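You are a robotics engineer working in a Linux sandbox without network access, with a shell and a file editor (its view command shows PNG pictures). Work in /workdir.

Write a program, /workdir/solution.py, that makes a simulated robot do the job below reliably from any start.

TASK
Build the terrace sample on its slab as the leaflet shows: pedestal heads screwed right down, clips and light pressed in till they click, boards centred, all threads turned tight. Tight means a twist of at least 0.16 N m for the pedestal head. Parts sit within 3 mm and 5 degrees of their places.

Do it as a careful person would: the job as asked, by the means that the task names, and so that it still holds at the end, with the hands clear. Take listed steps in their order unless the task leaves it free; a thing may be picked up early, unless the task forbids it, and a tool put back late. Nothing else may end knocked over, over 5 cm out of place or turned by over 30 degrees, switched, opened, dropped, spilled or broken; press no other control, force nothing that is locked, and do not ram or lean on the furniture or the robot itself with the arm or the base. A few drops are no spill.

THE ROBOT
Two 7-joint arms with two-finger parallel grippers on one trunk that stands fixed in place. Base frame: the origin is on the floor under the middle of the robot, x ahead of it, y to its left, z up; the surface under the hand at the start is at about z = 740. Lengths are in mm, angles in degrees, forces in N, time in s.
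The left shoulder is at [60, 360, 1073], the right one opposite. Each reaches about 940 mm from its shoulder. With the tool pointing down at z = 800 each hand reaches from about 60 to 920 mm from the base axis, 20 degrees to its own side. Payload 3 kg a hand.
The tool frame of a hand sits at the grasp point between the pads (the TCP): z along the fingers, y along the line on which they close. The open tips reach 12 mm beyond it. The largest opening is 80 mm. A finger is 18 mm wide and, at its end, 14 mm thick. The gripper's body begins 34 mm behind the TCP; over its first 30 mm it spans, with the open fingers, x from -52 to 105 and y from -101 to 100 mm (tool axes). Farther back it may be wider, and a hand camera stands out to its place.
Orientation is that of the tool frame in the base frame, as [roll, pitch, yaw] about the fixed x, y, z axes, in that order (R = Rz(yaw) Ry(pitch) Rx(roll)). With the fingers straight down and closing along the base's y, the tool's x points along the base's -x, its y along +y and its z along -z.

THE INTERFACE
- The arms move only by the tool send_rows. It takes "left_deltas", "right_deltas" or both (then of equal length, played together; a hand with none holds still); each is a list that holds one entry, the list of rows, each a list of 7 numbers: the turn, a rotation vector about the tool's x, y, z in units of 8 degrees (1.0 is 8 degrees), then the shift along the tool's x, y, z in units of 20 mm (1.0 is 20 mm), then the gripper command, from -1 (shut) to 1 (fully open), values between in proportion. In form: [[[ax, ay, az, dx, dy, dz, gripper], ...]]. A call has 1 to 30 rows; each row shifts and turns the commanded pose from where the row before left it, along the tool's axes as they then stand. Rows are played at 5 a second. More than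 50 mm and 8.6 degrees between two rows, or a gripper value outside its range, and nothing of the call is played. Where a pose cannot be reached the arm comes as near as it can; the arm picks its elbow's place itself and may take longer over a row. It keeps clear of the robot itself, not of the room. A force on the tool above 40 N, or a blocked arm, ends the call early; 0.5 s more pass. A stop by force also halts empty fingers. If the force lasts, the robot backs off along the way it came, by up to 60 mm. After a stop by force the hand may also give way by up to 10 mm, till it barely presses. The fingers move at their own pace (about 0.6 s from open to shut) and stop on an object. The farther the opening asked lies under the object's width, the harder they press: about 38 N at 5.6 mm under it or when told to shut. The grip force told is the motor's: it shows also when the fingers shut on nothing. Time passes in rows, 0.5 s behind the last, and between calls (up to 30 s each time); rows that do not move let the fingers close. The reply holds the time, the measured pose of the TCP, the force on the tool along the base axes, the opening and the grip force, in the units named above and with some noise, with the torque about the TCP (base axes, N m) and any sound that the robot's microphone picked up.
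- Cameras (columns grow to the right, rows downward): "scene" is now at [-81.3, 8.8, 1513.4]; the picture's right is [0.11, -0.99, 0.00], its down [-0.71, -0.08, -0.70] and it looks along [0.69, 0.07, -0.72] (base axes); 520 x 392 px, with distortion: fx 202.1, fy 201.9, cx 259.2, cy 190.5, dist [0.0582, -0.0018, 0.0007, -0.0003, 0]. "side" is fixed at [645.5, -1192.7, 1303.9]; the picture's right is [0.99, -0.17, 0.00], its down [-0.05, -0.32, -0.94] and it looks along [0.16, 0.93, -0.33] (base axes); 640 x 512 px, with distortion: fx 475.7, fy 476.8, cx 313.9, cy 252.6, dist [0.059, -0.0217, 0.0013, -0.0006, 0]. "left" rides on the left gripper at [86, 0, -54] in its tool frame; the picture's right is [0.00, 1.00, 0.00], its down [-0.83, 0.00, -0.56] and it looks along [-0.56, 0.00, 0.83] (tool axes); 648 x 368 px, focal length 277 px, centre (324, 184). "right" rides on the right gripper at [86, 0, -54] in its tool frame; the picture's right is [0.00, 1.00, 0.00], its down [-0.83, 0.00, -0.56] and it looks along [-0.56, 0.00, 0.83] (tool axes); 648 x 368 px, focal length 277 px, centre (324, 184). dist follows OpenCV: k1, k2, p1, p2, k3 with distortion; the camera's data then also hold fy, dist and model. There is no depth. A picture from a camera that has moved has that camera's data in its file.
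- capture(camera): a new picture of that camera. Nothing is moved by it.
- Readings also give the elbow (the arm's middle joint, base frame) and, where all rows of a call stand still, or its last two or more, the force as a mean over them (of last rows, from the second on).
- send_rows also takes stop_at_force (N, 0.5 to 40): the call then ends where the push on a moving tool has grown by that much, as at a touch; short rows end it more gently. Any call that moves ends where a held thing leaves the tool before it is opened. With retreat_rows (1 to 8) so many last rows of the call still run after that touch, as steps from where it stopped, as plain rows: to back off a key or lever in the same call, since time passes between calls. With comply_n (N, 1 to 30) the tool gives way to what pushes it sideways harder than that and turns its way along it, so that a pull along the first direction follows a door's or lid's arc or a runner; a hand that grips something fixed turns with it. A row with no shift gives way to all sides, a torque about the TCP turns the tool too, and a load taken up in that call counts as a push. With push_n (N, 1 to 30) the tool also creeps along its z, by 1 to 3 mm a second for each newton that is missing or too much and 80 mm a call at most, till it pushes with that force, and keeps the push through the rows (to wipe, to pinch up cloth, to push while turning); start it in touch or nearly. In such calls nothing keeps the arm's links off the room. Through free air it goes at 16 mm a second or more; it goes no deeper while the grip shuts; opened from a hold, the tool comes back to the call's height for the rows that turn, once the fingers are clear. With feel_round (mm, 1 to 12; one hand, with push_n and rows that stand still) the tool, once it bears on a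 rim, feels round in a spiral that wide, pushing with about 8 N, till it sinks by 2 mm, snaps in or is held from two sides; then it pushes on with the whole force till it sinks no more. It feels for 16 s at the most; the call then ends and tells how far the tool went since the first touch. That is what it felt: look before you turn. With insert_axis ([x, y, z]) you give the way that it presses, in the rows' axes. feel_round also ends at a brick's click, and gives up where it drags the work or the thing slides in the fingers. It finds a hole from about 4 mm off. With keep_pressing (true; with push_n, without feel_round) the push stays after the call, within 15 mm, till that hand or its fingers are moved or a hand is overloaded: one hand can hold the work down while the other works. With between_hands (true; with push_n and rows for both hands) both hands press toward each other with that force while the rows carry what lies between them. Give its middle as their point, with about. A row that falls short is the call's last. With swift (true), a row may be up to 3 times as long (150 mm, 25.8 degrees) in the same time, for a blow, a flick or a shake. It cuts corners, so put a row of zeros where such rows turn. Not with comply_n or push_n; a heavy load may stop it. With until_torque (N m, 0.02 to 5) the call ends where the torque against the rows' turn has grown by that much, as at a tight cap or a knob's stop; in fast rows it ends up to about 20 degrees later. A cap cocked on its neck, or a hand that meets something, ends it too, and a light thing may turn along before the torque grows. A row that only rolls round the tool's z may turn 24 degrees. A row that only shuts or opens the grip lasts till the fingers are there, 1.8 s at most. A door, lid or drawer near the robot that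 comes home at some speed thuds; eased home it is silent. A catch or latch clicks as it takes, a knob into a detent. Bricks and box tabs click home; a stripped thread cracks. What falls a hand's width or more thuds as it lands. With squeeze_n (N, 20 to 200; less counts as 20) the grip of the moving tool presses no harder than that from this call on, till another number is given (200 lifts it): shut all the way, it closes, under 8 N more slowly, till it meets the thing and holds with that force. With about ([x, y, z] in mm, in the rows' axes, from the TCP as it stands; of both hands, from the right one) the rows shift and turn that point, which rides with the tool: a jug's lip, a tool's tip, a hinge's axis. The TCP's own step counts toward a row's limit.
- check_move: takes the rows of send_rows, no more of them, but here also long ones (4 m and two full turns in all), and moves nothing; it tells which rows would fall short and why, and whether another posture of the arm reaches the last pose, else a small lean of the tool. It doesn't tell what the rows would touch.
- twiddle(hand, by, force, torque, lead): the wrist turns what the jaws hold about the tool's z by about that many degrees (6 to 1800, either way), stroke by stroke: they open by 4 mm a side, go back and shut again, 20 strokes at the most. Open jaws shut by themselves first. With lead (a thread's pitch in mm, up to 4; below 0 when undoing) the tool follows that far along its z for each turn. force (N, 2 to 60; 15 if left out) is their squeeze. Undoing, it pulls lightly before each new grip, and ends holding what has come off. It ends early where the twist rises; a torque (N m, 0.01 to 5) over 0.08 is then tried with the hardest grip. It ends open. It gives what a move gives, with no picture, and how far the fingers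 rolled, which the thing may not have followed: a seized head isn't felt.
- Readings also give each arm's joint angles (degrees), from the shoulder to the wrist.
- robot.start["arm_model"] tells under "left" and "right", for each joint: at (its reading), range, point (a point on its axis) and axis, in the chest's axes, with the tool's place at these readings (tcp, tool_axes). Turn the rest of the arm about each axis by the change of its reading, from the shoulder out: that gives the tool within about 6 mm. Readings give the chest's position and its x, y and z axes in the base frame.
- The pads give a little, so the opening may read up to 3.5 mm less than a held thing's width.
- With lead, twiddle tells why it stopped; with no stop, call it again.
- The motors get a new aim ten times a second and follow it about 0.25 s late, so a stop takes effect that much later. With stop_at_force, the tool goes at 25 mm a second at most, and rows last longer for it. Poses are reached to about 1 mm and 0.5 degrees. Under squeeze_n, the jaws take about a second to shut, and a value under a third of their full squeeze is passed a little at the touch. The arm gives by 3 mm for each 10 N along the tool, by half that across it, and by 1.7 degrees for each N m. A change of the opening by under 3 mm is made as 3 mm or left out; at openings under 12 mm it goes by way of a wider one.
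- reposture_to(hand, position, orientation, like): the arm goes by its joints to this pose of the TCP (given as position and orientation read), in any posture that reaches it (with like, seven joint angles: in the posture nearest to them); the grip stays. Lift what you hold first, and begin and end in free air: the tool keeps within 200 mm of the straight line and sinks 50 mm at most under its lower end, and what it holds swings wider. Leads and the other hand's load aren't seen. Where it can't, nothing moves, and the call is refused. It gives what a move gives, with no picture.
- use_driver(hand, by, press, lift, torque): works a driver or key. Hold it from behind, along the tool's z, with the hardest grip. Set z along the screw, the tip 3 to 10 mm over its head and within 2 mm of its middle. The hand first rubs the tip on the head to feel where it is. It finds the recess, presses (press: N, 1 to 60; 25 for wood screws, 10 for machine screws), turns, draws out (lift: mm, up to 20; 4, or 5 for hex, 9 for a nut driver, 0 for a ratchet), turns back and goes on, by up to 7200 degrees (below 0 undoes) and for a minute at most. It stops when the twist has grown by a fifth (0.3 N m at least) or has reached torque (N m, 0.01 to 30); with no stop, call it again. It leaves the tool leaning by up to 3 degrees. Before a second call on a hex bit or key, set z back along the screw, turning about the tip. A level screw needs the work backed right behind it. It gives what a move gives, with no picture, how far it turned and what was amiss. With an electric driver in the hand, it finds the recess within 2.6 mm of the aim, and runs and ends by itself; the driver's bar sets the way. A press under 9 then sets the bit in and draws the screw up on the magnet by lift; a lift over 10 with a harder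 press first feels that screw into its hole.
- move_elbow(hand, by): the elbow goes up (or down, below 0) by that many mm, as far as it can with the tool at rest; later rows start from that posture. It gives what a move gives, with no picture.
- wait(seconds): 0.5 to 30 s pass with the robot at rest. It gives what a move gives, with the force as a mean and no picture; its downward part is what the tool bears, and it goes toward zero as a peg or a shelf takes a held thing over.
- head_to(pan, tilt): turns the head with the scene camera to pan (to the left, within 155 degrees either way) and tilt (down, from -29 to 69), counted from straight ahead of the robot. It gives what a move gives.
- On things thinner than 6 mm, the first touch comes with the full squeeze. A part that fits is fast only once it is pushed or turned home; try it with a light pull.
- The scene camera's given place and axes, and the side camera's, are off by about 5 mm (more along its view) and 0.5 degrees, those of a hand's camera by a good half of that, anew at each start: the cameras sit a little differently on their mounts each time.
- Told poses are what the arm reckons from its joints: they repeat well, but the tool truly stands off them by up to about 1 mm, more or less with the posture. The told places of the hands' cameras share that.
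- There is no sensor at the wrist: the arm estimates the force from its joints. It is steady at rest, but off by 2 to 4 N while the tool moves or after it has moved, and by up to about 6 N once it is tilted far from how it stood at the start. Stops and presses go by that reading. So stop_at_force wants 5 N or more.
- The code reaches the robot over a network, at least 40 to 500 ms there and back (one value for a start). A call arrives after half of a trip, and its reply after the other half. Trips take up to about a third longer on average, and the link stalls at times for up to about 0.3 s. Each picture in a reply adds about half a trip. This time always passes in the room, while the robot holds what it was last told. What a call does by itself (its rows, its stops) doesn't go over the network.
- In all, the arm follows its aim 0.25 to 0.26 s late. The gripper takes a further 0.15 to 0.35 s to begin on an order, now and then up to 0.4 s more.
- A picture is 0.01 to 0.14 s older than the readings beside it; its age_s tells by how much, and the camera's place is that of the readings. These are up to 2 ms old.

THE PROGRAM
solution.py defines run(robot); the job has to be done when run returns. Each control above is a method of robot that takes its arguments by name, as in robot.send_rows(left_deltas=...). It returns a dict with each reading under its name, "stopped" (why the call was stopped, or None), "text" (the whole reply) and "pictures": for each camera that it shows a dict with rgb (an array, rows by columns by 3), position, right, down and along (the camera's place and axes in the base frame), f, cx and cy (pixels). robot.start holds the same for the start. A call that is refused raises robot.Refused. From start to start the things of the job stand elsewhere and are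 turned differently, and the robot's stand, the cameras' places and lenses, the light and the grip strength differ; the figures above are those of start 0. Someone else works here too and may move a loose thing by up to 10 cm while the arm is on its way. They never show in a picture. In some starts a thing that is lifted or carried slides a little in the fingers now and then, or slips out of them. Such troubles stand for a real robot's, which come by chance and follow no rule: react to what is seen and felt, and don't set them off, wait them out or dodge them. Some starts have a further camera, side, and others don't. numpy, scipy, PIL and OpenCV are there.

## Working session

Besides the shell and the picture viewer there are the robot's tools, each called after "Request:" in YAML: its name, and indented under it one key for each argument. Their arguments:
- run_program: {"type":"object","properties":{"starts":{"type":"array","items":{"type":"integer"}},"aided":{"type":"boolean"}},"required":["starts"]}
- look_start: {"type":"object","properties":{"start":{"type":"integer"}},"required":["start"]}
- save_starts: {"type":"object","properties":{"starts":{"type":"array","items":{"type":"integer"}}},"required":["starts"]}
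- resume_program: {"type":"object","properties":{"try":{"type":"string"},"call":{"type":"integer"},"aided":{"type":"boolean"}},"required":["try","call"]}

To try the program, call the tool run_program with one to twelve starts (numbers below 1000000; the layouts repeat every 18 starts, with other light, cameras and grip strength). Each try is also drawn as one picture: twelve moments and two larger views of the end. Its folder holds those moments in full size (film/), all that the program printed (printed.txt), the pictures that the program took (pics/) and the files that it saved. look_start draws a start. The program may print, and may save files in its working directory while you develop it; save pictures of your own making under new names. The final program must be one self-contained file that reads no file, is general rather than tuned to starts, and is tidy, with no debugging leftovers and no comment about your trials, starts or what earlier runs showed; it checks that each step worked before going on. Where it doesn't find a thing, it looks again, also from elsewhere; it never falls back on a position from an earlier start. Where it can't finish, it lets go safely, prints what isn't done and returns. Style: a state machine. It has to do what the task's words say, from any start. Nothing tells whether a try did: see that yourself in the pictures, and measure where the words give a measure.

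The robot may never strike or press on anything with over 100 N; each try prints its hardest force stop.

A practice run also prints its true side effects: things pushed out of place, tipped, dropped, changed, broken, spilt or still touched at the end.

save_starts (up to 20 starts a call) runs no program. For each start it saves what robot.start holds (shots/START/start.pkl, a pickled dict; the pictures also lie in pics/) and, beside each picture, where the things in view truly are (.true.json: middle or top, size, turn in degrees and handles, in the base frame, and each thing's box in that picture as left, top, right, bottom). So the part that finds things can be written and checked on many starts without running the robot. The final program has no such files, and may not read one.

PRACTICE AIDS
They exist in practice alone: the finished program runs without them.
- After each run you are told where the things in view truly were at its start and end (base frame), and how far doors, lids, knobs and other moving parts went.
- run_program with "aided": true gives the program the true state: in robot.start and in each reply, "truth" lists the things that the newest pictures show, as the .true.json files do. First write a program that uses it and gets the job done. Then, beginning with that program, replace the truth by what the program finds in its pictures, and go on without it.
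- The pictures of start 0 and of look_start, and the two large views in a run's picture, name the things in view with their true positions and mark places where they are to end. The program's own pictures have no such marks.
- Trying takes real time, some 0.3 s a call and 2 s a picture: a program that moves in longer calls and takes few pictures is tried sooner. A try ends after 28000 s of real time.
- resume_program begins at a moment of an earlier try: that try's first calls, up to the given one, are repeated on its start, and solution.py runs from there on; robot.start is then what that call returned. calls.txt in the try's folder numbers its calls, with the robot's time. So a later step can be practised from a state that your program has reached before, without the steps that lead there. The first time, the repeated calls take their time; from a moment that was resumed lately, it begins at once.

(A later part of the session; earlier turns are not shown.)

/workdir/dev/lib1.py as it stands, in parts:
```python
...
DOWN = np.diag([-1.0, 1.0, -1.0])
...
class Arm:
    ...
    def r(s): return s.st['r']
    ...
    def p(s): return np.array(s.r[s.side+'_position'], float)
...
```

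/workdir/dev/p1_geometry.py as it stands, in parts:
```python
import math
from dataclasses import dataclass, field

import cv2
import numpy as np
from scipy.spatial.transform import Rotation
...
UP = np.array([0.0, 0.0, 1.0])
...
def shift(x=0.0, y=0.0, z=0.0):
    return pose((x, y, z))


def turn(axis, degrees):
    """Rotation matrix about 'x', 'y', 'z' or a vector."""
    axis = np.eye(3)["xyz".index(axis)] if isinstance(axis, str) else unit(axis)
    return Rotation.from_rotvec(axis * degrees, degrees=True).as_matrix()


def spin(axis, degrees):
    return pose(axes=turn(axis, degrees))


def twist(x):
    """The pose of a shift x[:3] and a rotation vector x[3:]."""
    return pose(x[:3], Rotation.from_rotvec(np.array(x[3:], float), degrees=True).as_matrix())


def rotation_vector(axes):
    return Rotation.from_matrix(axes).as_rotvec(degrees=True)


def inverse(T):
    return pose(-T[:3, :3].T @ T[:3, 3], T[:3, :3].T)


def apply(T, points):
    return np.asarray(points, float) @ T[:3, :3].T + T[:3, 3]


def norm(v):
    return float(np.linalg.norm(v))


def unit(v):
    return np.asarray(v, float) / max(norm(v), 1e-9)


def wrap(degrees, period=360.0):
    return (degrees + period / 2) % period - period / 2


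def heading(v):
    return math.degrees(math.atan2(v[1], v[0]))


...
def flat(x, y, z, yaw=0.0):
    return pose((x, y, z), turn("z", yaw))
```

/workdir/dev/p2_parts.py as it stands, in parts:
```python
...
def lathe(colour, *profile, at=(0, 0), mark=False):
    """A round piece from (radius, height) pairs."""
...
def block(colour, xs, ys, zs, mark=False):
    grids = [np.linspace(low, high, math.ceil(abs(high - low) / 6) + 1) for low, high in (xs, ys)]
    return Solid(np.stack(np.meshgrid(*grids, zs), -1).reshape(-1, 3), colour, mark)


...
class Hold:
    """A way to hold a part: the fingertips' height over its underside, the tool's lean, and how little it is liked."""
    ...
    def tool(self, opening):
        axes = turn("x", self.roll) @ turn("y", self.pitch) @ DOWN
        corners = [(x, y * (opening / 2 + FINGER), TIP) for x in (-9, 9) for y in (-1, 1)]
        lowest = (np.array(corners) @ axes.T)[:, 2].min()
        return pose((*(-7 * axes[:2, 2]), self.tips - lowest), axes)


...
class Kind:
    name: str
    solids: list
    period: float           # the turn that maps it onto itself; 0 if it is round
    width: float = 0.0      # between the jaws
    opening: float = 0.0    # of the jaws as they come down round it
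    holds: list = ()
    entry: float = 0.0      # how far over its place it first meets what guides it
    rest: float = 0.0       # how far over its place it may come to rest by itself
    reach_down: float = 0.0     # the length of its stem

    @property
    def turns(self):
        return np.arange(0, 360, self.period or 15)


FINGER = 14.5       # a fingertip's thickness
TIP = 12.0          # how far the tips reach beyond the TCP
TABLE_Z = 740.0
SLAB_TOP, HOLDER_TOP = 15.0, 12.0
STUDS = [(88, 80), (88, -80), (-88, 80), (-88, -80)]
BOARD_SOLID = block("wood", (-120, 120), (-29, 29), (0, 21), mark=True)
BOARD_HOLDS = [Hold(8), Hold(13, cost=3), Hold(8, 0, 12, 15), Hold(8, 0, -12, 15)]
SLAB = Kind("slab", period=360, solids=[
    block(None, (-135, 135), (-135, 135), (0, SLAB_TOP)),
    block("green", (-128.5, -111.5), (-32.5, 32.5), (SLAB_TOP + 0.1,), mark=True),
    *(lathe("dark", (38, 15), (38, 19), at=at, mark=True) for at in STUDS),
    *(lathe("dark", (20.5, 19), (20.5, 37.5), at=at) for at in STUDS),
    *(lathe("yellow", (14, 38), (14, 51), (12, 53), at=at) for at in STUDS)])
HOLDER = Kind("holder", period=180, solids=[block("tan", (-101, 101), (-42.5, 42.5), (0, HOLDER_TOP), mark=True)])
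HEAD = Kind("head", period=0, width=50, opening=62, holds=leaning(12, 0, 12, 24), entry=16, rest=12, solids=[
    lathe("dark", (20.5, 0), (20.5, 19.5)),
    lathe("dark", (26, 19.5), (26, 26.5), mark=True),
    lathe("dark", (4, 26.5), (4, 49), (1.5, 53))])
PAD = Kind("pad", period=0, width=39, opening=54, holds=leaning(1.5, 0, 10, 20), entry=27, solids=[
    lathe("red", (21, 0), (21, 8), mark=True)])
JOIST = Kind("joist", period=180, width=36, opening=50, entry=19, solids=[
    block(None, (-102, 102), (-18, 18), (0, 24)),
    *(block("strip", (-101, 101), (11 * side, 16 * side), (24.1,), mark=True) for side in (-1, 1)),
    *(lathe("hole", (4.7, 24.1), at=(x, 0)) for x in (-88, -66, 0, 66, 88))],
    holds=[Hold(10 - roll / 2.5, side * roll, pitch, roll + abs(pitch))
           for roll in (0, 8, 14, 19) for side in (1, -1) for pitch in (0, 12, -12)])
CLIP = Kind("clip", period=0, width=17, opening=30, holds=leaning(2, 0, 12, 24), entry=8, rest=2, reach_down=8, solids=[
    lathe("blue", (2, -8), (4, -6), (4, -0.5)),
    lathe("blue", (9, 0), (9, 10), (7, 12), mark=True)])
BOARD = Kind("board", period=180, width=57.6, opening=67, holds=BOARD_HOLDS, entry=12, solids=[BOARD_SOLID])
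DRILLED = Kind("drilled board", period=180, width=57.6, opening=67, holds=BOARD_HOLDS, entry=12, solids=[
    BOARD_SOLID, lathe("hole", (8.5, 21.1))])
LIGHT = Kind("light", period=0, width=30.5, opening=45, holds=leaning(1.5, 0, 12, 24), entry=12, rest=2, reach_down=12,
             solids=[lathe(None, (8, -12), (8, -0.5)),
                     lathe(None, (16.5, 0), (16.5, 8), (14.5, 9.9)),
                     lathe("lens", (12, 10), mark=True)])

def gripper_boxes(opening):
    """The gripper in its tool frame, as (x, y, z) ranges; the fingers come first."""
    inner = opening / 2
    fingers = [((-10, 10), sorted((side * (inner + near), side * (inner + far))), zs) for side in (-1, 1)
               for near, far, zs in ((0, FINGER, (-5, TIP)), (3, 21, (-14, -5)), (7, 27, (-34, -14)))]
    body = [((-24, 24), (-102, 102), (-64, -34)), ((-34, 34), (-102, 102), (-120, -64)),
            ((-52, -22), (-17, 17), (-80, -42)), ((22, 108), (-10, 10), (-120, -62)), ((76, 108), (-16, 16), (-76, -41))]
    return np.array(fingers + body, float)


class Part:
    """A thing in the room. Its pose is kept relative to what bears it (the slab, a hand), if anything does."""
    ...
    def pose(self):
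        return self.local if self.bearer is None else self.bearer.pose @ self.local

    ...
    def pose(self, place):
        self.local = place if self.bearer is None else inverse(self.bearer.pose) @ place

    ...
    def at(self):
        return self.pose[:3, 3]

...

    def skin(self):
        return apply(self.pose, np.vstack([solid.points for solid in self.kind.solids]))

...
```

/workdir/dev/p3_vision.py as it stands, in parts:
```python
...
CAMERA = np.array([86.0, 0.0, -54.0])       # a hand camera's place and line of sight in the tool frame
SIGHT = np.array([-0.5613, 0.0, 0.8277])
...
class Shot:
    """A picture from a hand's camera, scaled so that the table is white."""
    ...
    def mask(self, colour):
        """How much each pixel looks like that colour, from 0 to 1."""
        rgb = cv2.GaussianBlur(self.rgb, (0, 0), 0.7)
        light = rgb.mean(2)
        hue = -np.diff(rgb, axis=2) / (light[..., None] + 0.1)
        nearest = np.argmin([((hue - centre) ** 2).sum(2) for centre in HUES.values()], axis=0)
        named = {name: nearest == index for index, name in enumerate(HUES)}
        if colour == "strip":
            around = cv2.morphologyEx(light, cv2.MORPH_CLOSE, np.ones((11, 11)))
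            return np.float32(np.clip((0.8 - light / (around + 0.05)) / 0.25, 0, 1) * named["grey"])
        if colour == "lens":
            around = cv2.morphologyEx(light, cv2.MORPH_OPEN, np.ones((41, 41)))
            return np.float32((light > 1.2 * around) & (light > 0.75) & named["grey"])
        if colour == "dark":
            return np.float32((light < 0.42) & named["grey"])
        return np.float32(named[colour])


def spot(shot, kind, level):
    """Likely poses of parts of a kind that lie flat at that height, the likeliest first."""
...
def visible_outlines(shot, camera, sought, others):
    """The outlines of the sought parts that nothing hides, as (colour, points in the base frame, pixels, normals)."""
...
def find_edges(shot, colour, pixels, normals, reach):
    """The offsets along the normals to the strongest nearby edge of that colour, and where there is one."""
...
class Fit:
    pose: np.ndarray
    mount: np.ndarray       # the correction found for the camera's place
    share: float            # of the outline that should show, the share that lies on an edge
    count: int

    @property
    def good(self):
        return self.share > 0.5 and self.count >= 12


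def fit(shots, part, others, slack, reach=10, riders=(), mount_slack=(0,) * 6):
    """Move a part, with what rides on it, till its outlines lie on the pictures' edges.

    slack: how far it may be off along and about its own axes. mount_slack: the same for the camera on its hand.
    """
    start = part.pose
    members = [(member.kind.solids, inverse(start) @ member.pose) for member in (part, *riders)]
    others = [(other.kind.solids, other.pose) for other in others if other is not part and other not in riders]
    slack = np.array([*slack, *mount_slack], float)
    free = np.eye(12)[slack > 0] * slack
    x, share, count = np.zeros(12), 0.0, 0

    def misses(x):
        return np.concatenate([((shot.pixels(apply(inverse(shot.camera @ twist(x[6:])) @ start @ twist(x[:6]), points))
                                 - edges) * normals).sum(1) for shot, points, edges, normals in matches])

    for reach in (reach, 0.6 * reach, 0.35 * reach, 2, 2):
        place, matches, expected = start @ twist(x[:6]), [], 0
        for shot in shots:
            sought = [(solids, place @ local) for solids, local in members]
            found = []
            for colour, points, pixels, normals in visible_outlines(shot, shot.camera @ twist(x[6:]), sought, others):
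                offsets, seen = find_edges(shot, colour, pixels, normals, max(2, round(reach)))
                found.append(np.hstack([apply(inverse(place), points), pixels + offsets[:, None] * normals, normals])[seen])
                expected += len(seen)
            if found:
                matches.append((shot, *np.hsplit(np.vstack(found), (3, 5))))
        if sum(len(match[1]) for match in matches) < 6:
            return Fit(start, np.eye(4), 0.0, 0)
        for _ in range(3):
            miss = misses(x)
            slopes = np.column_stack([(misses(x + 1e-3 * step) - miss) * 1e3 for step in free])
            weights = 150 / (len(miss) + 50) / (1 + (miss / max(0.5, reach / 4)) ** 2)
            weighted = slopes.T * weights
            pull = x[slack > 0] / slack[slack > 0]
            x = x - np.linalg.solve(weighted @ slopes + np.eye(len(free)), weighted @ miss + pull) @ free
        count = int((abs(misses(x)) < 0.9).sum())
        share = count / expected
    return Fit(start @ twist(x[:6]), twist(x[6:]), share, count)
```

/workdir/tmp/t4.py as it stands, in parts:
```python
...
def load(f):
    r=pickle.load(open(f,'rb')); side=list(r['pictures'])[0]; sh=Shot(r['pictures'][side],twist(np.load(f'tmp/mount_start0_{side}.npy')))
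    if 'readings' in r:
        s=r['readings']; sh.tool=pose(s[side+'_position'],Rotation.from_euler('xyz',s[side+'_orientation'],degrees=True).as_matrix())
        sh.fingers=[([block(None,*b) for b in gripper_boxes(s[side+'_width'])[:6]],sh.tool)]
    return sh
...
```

View /workdir/tmp/v.png

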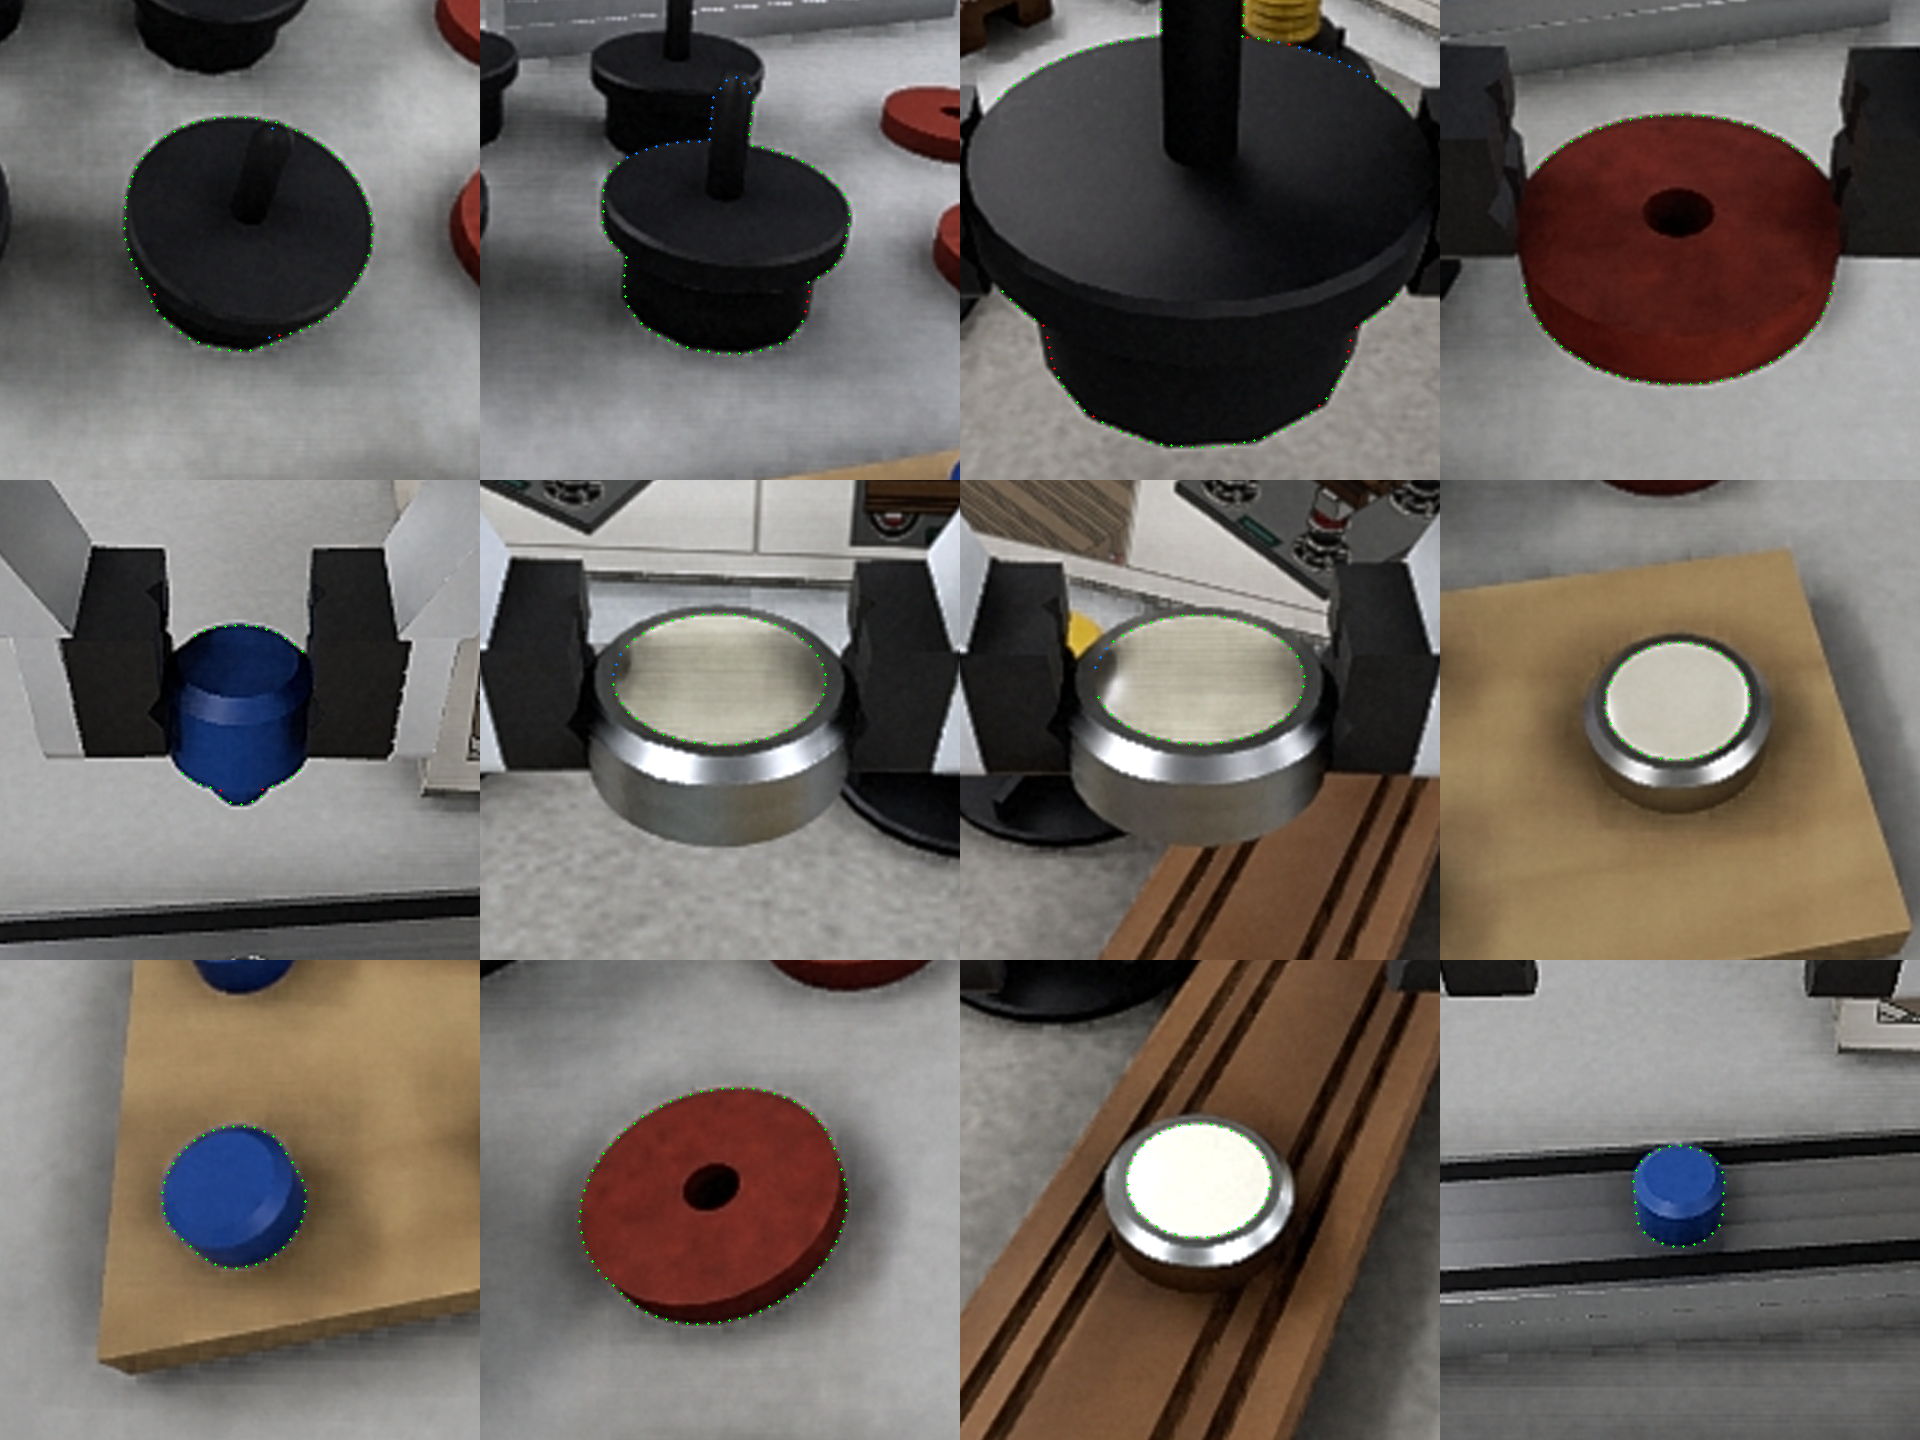

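```bash
cd /workdir; cat > tmp/t5.py <<'E'
exec(open('tmp/t4.py').read().split('ims=[]')[0])
def bias(sh,p):
    o=[]
    for s in p.kind.solids:
      for colour,points,pixels,normals in visible_outlines(sh,sh.camera,[(p.kind.solids,p.pose)],[]):
        off,seen=find_edges(sh,colour,pixels,normals,3); d=apply(inverse(sh.camera),points)[:,2]; z=apply(inverse(p.pose),points)[:,2]
        o.append((round(float(z.mean()),0),int(seen.sum()),round(float(np.mean((off*d/277)[seen])),2) if seen.any() else None))
      break
    return o
for f,kind,P,sl in (('003_start0/head_a',HEAD,(703,-211,739.5),0),('003_start0/head_b',HEAD,(703,-211,739.5),0),('006_start0/hover',HEAD,22.7,1),('008_start0/pad',PAD,18.2,1),('008_start0/clip_hover',CLIP,14.7,1),('008_start0/clip',CLIP,14.7,1),('008_start0/light2',LIGHT,13.3,1),('008_start0/light',LIGHT,13.3,1),('009_start0/light_hover',LIGHT,13.4,1),('003_start0/light_a',LIGHT,(614.5,-293.5,752),0),('003_start0/clip_a',CLIP,(563,-150,752),0),('003_start0/pad_a',PAD,(710,-286,740),0),('003_start0/pad_b',PAD,(710,-286,740),0),('009_start0/light_done',LIGHT,(718,61,776),0),('008_start0/clip_done',CLIP,(851.2,347.3,764),0)):
    sh=load(f'runs/{f}.pkl'); T=pickle.load(open(f'runs/{f}.pkl','rb')).get('truth',[])
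    if sl: p=Part(kind,sh.tool@shift(0,0,P)@pose(axes=DOWN)); r=fit([sh],p,[],(3,1,0,0,0,0),8); print(f,(inverse(sh.tool)@r.pose)[:3,3],round(r.share,2),r.count,r.pose[:3,3],[(t['centre'],t['size'],t['tilt']) for t in T if norm(np.array(t['centre'])-p.at)<35],end=' ')
    else: p=Part(kind,flat(*P)); r=fit([sh],p,[],(3,3,0,0,0,0),8); print(f,r.pose[:3,3],round(r.share,2),r.count,end=' ')
    p.pose=r.pose; print(bias(sh,p))
E
python tmp/t5.py
```

```text
003_start0/head_a [ 702.49 -209.88  739.5 ] 0.53 40 [(0.0, 15, -0.16), (24.0, 58, -0.6), (53.0, 1, 0.25)]
003_start0/head_b [ 703.76 -211.15  739.5 ] 0.6 49 [(1.0, 27, -0.0), (24.0, 31, -0.38), (47.0, 5, 0.02)]
006_start0/hover [ 0.04  0.31 22.7 ] 0.58 55 [619.85 -12.49 847.1 ] [] [(0.0, 42, -0.02), (25.0, 42, -0.35), (40.0, 6, -0.1)]
008_start0/pad [-0.24  0.81 18.2 ] 0.66 45 [ 710.51 -285.32  805.4 ] [([711.0, -286.0, 809.0], [42.0, 40.0, 8.0], 0)] [(3.0, 63, -0.28)]
008_start0/clip_hover [ 1.72  0.77 14.7 ] 0.63 17 [850.15 348.5  816.  ] [([852.0, 347.0, 818.0], [18.0, 18.0, 20.0], 0)] [(-7.0, 3, 0.03), (6.0, 24, -0.16)]
008_start0/clip [ 1.44  0.61 14.7 ] 0.59 17 [ 562.29 -147.81  821.8 ] [([563.0, -150.0, 824.0], [18.0, 18.0, 20.0], 0)] [(-6.0, 3, 0.45), (6.0, 20, 0.03)]
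008_start0/light2 [-0.03 -0.18 13.3 ] 0.75 38 [700.2   40.75 836.3 ] [] [(10.0, 49, 0.14)]
008_start0/light [ 0.3   0.18 13.3 ] 0.75 38 [ 614.48 -293.2   822.8 ] [] [(10.0, 46, 0.17)]
009_start0/light_hover [-1.    0.36 13.4 ] 0.78 39 [716.54  60.88 846.6 ] [] [(10.0, 45, 0.16)]
003_start0/light_a [ 613.86 -292.94  752.  ] 1.0 38 [(10.0, 38, 0.19)]
003_start0/clip_a [ 562.59 -148.39  752.  ] 1.0 42 [(5.0, 42, -0.08)]
003_start0/pad_a [ 709.86 -286.78  740.  ] 0.97 73 [(4.0, 75, -0.25)]
003_start0/pad_b [ 710.06 -285.7   740.  ] 1.0 65 [(4.0, 65, -0.15)]
009_start0/light_done [717.75  61.7  776.  ] 1.0 38 [(10.0, 38, 0.16)]
008_start0/clip_done [852.43 347.49 764.  ] 0.93 28 [(5.0, 30, -0.21)]
```

```bash
cd /workdir; python - <<'E'
import re
p='dev/p2_parts.py'; s=open(p).read()
s=s.replace('lathe("dark", (26, 19.5), (26, 26.5), mark=True)','lathe("dark", (25.8, 19.5), (25.8, 25.3), (24.8, 26.3), mark=True)')
s=s.replace('lathe("dark", (4, 26.5), (4, 49), (1.5, 53))','lathe("dark", (4, 26.3), (4, 49), (1.5, 53))')
s=s.replace('lathe("red", (21, 0), (21, 8), mark=True)','lathe("red", (20.8, 0), (20.8, 8), mark=True)')
s=s.replace('lathe("lens", (12, 10), mark=True)','lathe("lens", (12.15, 10), mark=True)')
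s=s.replace('lathe("blue", (9, 0), (9, 10), (7, 12), mark=True)','lathe("blue", (8.9, 0), (8.9, 10), (7, 12), mark=True)')
s=s.replace('''    reach_down: float = 0.0     # the length of its stem

    @property
    def turns(self):
        return np.arange(0, 360, self.period or 15)
''','''    drop: float = 0.0       # from how high it may be let go where the fingers can't follow it down
    clicks: bool = False    # it has a stem that is pressed home

    @cached_property
    def skin(self):
        return np.vstack([solid.points for solid in self.solids])

    @cached_property
    def size(self):
        """Half its length, half its width, and its height."""
        return self.skin.max(0)

    @property
    def turns(self):
        return np.arange(0, 360, self.period or 15)
''')
s=s.replace('reach_down=8','clicks=True').replace('reach_down=12','clicks=True')
s=s.replace('holds=BOARD_HOLDS, entry=12,','holds=BOARD_HOLDS, entry=12, drop=9.5,')
s=s.replace('''    holds=[Hold(10 - roll / 2.5, side * roll, pitch, roll + abs(pitch))
           for roll in (0, 8, 14, 19) for side in (1, -1) for pitch in (0, 12, -12)])''','''    # Leaning across the joist gains reach and keeps the gripper's body off the leaflet behind it.
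    holds=[Hold(10, cost=45)] + [Hold(2, side * roll, pitch, roll + abs(pitch))
                                 for roll in (14, 19) for side in (1, -1) for pitch in (0, 12, -12)])''')
s=s.replace('((0, FINGER, (-5, TIP)), (3, 21, (-14, -5)), (7, 27, (-34, -14)))','((0, FINGER, (-5, TIP)), (3, 17.5, (-9, -5)), (4, 21, (-14, -9)), (7, 27, (-34, -14)))')
s=s[:s.index('    def skin(self):\n        return apply')]+'''    @property
    def skin(self):
        return apply(self.pose, self.kind.skin)

    @property
    def middle(self):
        return apply(self.pose, (0, 0, self.kind.size[2] / 2))

    def covers(self, points, margin=0.0):
        """Which of the points lie straight over or under the part."""
        x, y = abs(apply(inverse(self.pose), points)[..., :2]).T
        length, width = self.kind.size[:2] + margin
        return (x < length) & (y < width) if self.kind.period else np.hypot(x, y) < length


@dataclass(eq=False)
class Seat:
    """A place of the sample, given relative to the slab or to the part in another seat."""
    kind: Kind
    local: np.ndarray
    on: "Seat" = None
    part: Part = None


def leaflet_steps():
    """The sample's seats in the leaflet's order. The middle board comes last, as its neighbours hinder the fingers."""
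    heads = [Seat(HEAD, flat(x, y, 38)) for x, y in STUDS]
    pads = [Seat(PAD, shift(z=26.3), head) for head in heads]
    joists = [Seat(JOIST, flat(0, y, 72.3)) for y in (80, -80)]
    clips = [Seat(CLIP, shift(x, 0, 24), joist) for joist in joists for x in (66, 0, -66)]
    boards = [Seat(kind, flat(x, 0, 96.3, 90)) for kind, x in ((BOARD, 66), (BOARD, -66), (DRILLED, 0))]
    return heads + pads + joists + clips + boards + [Seat(LIGHT, shift(z=21), boards[-1])]
'''
s=s.replace('''    BOARD_SOLID, lathe("hole", (8.5, 21.1))])
''','''    BOARD_SOLID, lathe("hole", (8.5, 21.1))])
BORE = Kind("bore", period=0, solids=DRILLED.solids[1:])
''')
open(p,'w').write(s)
p='dev/p1_geometry.py'; s=open(p).read()
s=s.replace('from dataclasses import dataclass, field\n','from dataclasses import dataclass\nfrom enum import Enum, auto\nfrom functools import cached_property\n')
open(p,'w').write(s)
p='dev/p3_vision.py'; s=open(p).read()
s=s.replace('(0.8 - light / (around + 0.05)) / 0.25','(0.86 - light / (around + 0.05)) / 0.25').replace('abs(misses(x)) < 0.9','abs(misses(x)) < 1.2')
open(p,'w').write(s)
E
cat > dev/p4_arms.py <<'E'


# ---------------------------------------------------------------- arms

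WRIST_BEHIND, WRIST_ASIDE = 207.0, 88.0     # the wrist's centre, from the TCP
WRIST_REACH = 713.0                         # how far from the shoulder that centre can be
WRIST_SWING = 140.0                         # how far the last joint may turn either way from the middle of its range


class Trouble(Exception):
    """Something didn't go as the present step needs it to."""


class Link:
    """The robot, with its newest readings."""

    def __init__(self, robot):
        self.robot, self.reading = robot, robot.start

    def send(self, **arguments):
        try:
            self.reading = self.robot.send_rows(**arguments)
        except self.robot.Refused as refusal:
            raise Trouble(f"a move was refused: {refusal}")
        return self.reading["stopped"]

    def heard(self, *sounds):
        return any(line.startswith("heard") and sound in line
                   for line in self.reading["text"].splitlines() for sound in sounds)


class Arm:
    """One arm with its gripper and camera. `aim` is the pose last commanded, `pose` the one measured."""

    def __init__(self, link, side):
        self.link, self.side = link, side
        start = link.reading
        self.sign = 1 if side == "left" else -1
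        self.shoulder = np.add(start["chest position"], start["arm_model"][side]["point"][0])
        self.aim, self.opening = self.pose, self.width
        self.camera_seat = inverse(self.pose) @ Shot(start["pictures"][side]).told
        self.mount = np.eye(4)      # the camera's true place relative to its told one
        self.load = None

    def read(self, name):
        return np.array(self.link.reading[f"{self.side}_{name}"], float)

    @property
    def pose(self):
        return pose(self.read("position"), Rotation.from_euler("xyz", self.read("orientation"), degrees=True).as_matrix())

    @property
    def width(self):
        return float(self.read("width"))

    @property
    def holds_load(self):
        return self.load is not None and self.width > self.load.kind.width / 2

    def bearing(self, point):
        return heading(np.asarray(point)[:2] - self.shoulder[:2])

    def middle_yaw(self, point):
        """The tool's yaw at which the last joint stands in the middle of its range."""
        return self.bearing(point) - 45 * self.sign

    def angles(self, tool):
        """The tool's yaw, counted so that the last joint can follow it, and its lean as a rotation vector."""
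        axis = np.cross(-UP, tool[:3, 2])
        lean = unit(axis) * math.degrees(math.atan2(norm(axis), -tool[2, 2]))
        yaw = heading(twist([0, 0, 0, *-lean])[:3, :3] @ tool[:3, 1]) - 90
        middle = self.middle_yaw(tool[:3, 3])
        return middle + wrap(yaw - middle), lean

    def spare_reach(self, tool):
        """By how many mm the pose lies within the arm's reach."""
        if abs(self.angles(tool)[0] - self.middle_yaw(tool[:3, 3])) > WRIST_SWING:
            return -math.inf
        x, y, z = apply(inverse(tool), self.shoulder)
        return WRIST_REACH - math.hypot(math.hypot(x, y) - WRIST_ASIDE, z + WRIST_BEHIND)

    def line(self, start, goal, step):
        """Poses along the straight way between two poses, a row apart."""
        (yaw, lean), (goal_yaw, goal_lean) = self.angles(start), self.angles(goal)
        way = goal[:3, 3] - start[:3, 3]
        rows = max(1, math.ceil(max(norm(way) / step, (abs(goal_yaw - yaw) + norm(goal_lean - lean)) / 8.4)))
        return [twist([*(start[:3, 3] + t * way), *(lean + t * (goal_lean - lean))])
                @ pose(axes=turn("z", yaw + t * (goal_yaw - yaw)) @ DOWN) for t in np.arange(1, rows + 1) / rows]

    def rows(self, poses):
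        """The rows that lead through these poses; the aim moves on to the last."""
        rows = []
        for goal in poses:
            step = inverse(self.aim) @ goal
            rows.append([*rotation_vector(step[:3, :3]) / 8, *step[:3, 3] / 20, min(1.0, self.opening / 40 - 1)])
            self.aim = goal
        return [np.round(rows, 6).tolist()]

    def play(self, poses, **options):
        """Go through the poses. Tells whether the force or torque named in the options ended the move."""
        for first in range(0, len(poses), 30):
            stopped = self.link.send(**{f"{self.side}_deltas": self.rows(poses[first:first + 30])}, **options)
            if stopped or "out of reach" in self.link.reading["text"]:
                self.aim = self.pose
            if self.load and not self.holds_load:
                raise Trouble(f"the {self.load.kind.name} left the fingers")
            if stopped and ("stop_at_force" in options or "until_torque" in options):
                return True
            if stopped:
                raise Trouble(f"the {self.side} arm was stopped: {stopped}")
        return False

    def move(self, *goals, step=45.0, rest=0, **options):
        """Go straight from goal to goal, with a pause at each corner."""
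        poses = [self.aim]
        for goal in goals:
            poses += self.line(poses[-1], goal, step) + [goal]
        return self.play(poses[1:-1] + [goals[-1]] * rest, **options)

    def align(self, goal):
        """In free air: take out what is left between the measured pose and the goal."""
        for _ in range(2):
            miss = inverse(self.pose) @ goal
            if norm(miss[:3, 3]) < 0.7 and norm(rotation_vector(miss[:3, :3])) < 0.5:
                return
            self.aim = self.pose
            self.move(goal, step=20, rest=1)
        if norm(goal[:3, 3] - self.pose[:3, 3]) > 3:
            raise Trouble(f"the {self.side} hand doesn't get to its place")

    def roll(self, degrees, lead=0.0, step=22.5, rest=0, **options):
        """Turn about the tool's z, following a thread of that lead."""
        rows = max(1, math.ceil(abs(degrees) / step))
        poses = [self.aim @ pose((0, 0, lead * angle / 360), turn("z", angle))
                 for angle in np.arange(1, rows + 1) * degrees / rows]
        return self.play(poses + poses[-1:] * rest, **options)

    def grip(self, opening, squeeze=200):
        self.opening = opening
        self.play([self.aim], squeeze_n=squeeze)

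    def shoot(self, picture=None):
        shot = Shot(picture or self.link.robot.capture(camera=self.side)["pictures"][self.side], self.mount)
        fingers = [block(None, *box) for box in gripper_boxes(self.width)[:8]]
        shot.fingers = [(fingers, shot.told @ inverse(self.camera_seat))]
        return shot

    def view(self, point, distance, axes):
        """The pose from which the camera looks at a point, leaning outward as far as the reach asks for."""
        outward = turn("z", self.bearing(point)) @ (0, -1, 0)
        for lean in range(0, 40, 5):
            leaning_axes = turn(outward, lean) @ axes
            tool = pose(point - leaning_axes @ (CAMERA + distance * SIGHT), leaning_axes)
            if self.spare_reach(tool) > 0:
                return tool
        raise Trouble(f"the {self.side} camera can't get a view of {np.round(point)}")

    def facing(self, point, yaw=0.0, lean=0.0):
        """Tool axes with the camera on the shoulder's side of the point (or turned by yaw), leaning outward."""
        return turn("z", self.bearing(point)) @ turn("y", -lean) @ turn("z", yaw) @ DOWN
E
cat > dev/p5_world.py <<'E'


# ---------------------------------------------------------------- what is where

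class World:
    """The slab, the parts seen so far and the room between them."""

    def __init__(self):
        self.slab = None
        self.parts = []
        self.table = TABLE_Z

    def loose(self, *kinds):
        return [part for part in self.parts if part.kind in kinds and part.bearer is None]

    @property
    def mounted(self):
        return [part for part in self.parts if part.bearer is self.slab]

    def obstacles(self, *but):
        """Points on all things that are not in a hand."""
        return np.vstack([np.zeros((0, 3))] + [part.skin for part in self.parts
                                               if part not in but and not isinstance(part.bearer, Arm)])

    def room(self, tool, opening, obstacles):
        """The least distance between the gripper and anything that it could meet on its way down to that pose."""
        boxes = gripper_boxes(opening)
        lowest = lowest_point(tool, opening)
        if lowest < self.table + 0.9:
            return 0.0
        near = obstacles[(obstacles[:, 2] > lowest - 0.9) & (np.hypot(*(obstacles - tool[:3, 3])[:, :2].T) < 170)]
        points = apply(inverse(tool), near)[:, None]
        outside = np.maximum(np.maximum(boxes[..., 0] - points, points - boxes[..., 1]), 0)
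        return float(np.sqrt((outside ** 2).sum(2).min(initial=1e4)))

    def ceiling(self, start, goal):
        """The height of the tallest thing that a hand passes between two points."""
        points, way = self.obstacles(), (goal - start)[:2]
        along = np.clip((points - start)[:, :2] @ way / max(way @ way, 1e-6), 0, 1)
        near = np.linalg.norm((points - start)[:, :2] - along[:, None] * way, axis=1) < 140
        return points[near, 2].max(initial=self.table + HEAD.size[2])

    def track(self, shot):
        """Bring the slab's pose up to date from a picture. Tells whether it was seen."""
        result = fit([shot], self.slab, self.parts, (4, 4, 0.6, 0, 0, 1.2), 8, riders=self.mounted)
        if not result.good:
            for place in spot(shot, SLAB, self.table)[:2]:
                before, self.slab.pose = self.slab.pose, place
                result = fit([shot], self.slab, self.parts, (6, 6, 0.6, 0, 0, 2), 10, riders=self.mounted)
                self.slab.pose = before
                if result.good and result.count > 60:
                    break
            else:
                return False
        self.slab.pose = result.pose
        return True

    def refit(self, shot, part, reach=8):
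        """Fit a part that lies flat. A joist's holes repeat, so it is tried at several places along its length."""
        slack = (5, 5, 0.2, 0, 0, 2.5 if part.kind.period else 0)
        tries = [Part(part.kind, part.pose @ shift(x)) for x in ((0, -7, 7) if part.kind is JOIST else (0,))]
        others = [other for other in self.parts if other is not part]
        return max((fit([shot], trial, others, slack, reach) for trial in tries), key=lambda result: result.share)

    def board_kind(self, shot, board):
        return DRILLED if fit([shot], Part(BORE, board.pose), [], (2, 2, 0, 0, 0, 0), 3).share > 0.6 else BOARD

    def settle(self, shot, kind, place):
        """Where a thing spotted on the table truly is, if the line of sight meets the slab or the holder first."""
        top = place[:3, 3] + UP * max(solid.points[:, 2].max() for solid in kind.solids if solid.mark)
        ray = shot.camera[:3, 3] - top
        for base in self.loose(SLAB, HOLDER):
            raised = place[:3, 3] + ray / ray[2] * (SLAB_TOP if base.kind is SLAB else HOLDER_TOP)
            if base.covers(raised):
                return pose(raised, place[:3, :3])
        return place

    def scan(self, shot, *kinds):
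        """Add the upright parts of these kinds that a picture shows."""
        for kind in dict.fromkeys(BOARD if kind is DRILLED else kind for kind in kinds):
            trials = [Part(kind, self.settle(shot, kind, place)) for place in spot(shot, kind, self.table)]
            results = [self.refit(shot, trial, 6) for trial in trials]
            for result in sorted((result for result in results if result.good), key=lambda result: -result.share):
                part, points = Part(kind, result.pose), self.obstacles()
                taken = part.covers(points[points[:, 2] > part.at[2] + 3], -3).any()
                if not taken and not (kind.clicks and part.at[2] < self.table + 5):
                    part.kind = self.board_kind(shot, part) if kind is BOARD else kind
                    self.parts.append(part)


def lowest_point(tool, opening):
    return float(((gripper_boxes(opening) * tool[2, :3, None]).min(2).sum(1)).min() + tool[2, 3])


@dataclass
class Plan:
    """Who takes which part how, and where it goes: to its seat, or to a resting place on the way."""
    cost: float
    arm: Arm
    part: Part
    hold: Hold
    turn: float
    resting_place: np.ndarray = None

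    @property
    def tool(self):
        return self.part.pose @ spin("z", self.turn) @ self.hold.tool(self.part.kind.opening)


def best_turn(world, arm, kind, place, tool_on_part, obstacles, rises=(0,)):
    """Of the turns that leave a part at that place as it is, the one that suits the hand: (cost, turn, rise)."""
    options = [(math.inf, 0.0, 0.0)]
    for angle in kind.turns:
        for rise in rises:
            tool = shift(z=rise) @ place @ spin("z", angle) @ tool_on_part
            spare = arm.spare_reach(tool)
            room = world.room(tool, kind.opening, obstacles) if spare > 0 else 0
            if room > 0.4:
                swing = abs(arm.angles(tool)[0] - arm.bearing(tool[:3, 3]))
                options.append((3 * max(0, 8 - room) + 0.5 * max(0, 15 - spare) + 0.04 * swing + rise, angle, rise))
    return min(options)


def best_plan(world, arms, parts, goal, failed=()):
    """The cheapest way to bring one of the parts to the goal with one hand, or None."""
    plans = []
    for part in parts:
        kind, obstacles = part.kind, world.obstacles(part)
        for arm in arms:
            for hold in sorted(kind.holds, key=lambda hold: hold.cost):
                if plans and hold.cost > min(plan.cost for plan in plans):
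                    break
                tool = hold.tool(kind.opening)
                taking, angle, _ = best_turn(world, arm, kind, part.pose, tool, obstacles)
                if taking < math.inf:
                    placing = best_turn(world, arm, kind, goal, tool, obstacles, {0, kind.drop})[0]
                    penalty = sum(15 + 15 * (hold == old_hold) for old_part, old_hold in failed if old_part is part)
                    if placing < math.inf:
                        plans.append(Plan(hold.cost + taking + placing + penalty, arm, part, hold, angle))
    return min(plans, key=lambda plan: plan.cost, default=None)
E
```

```text
(no output)
```

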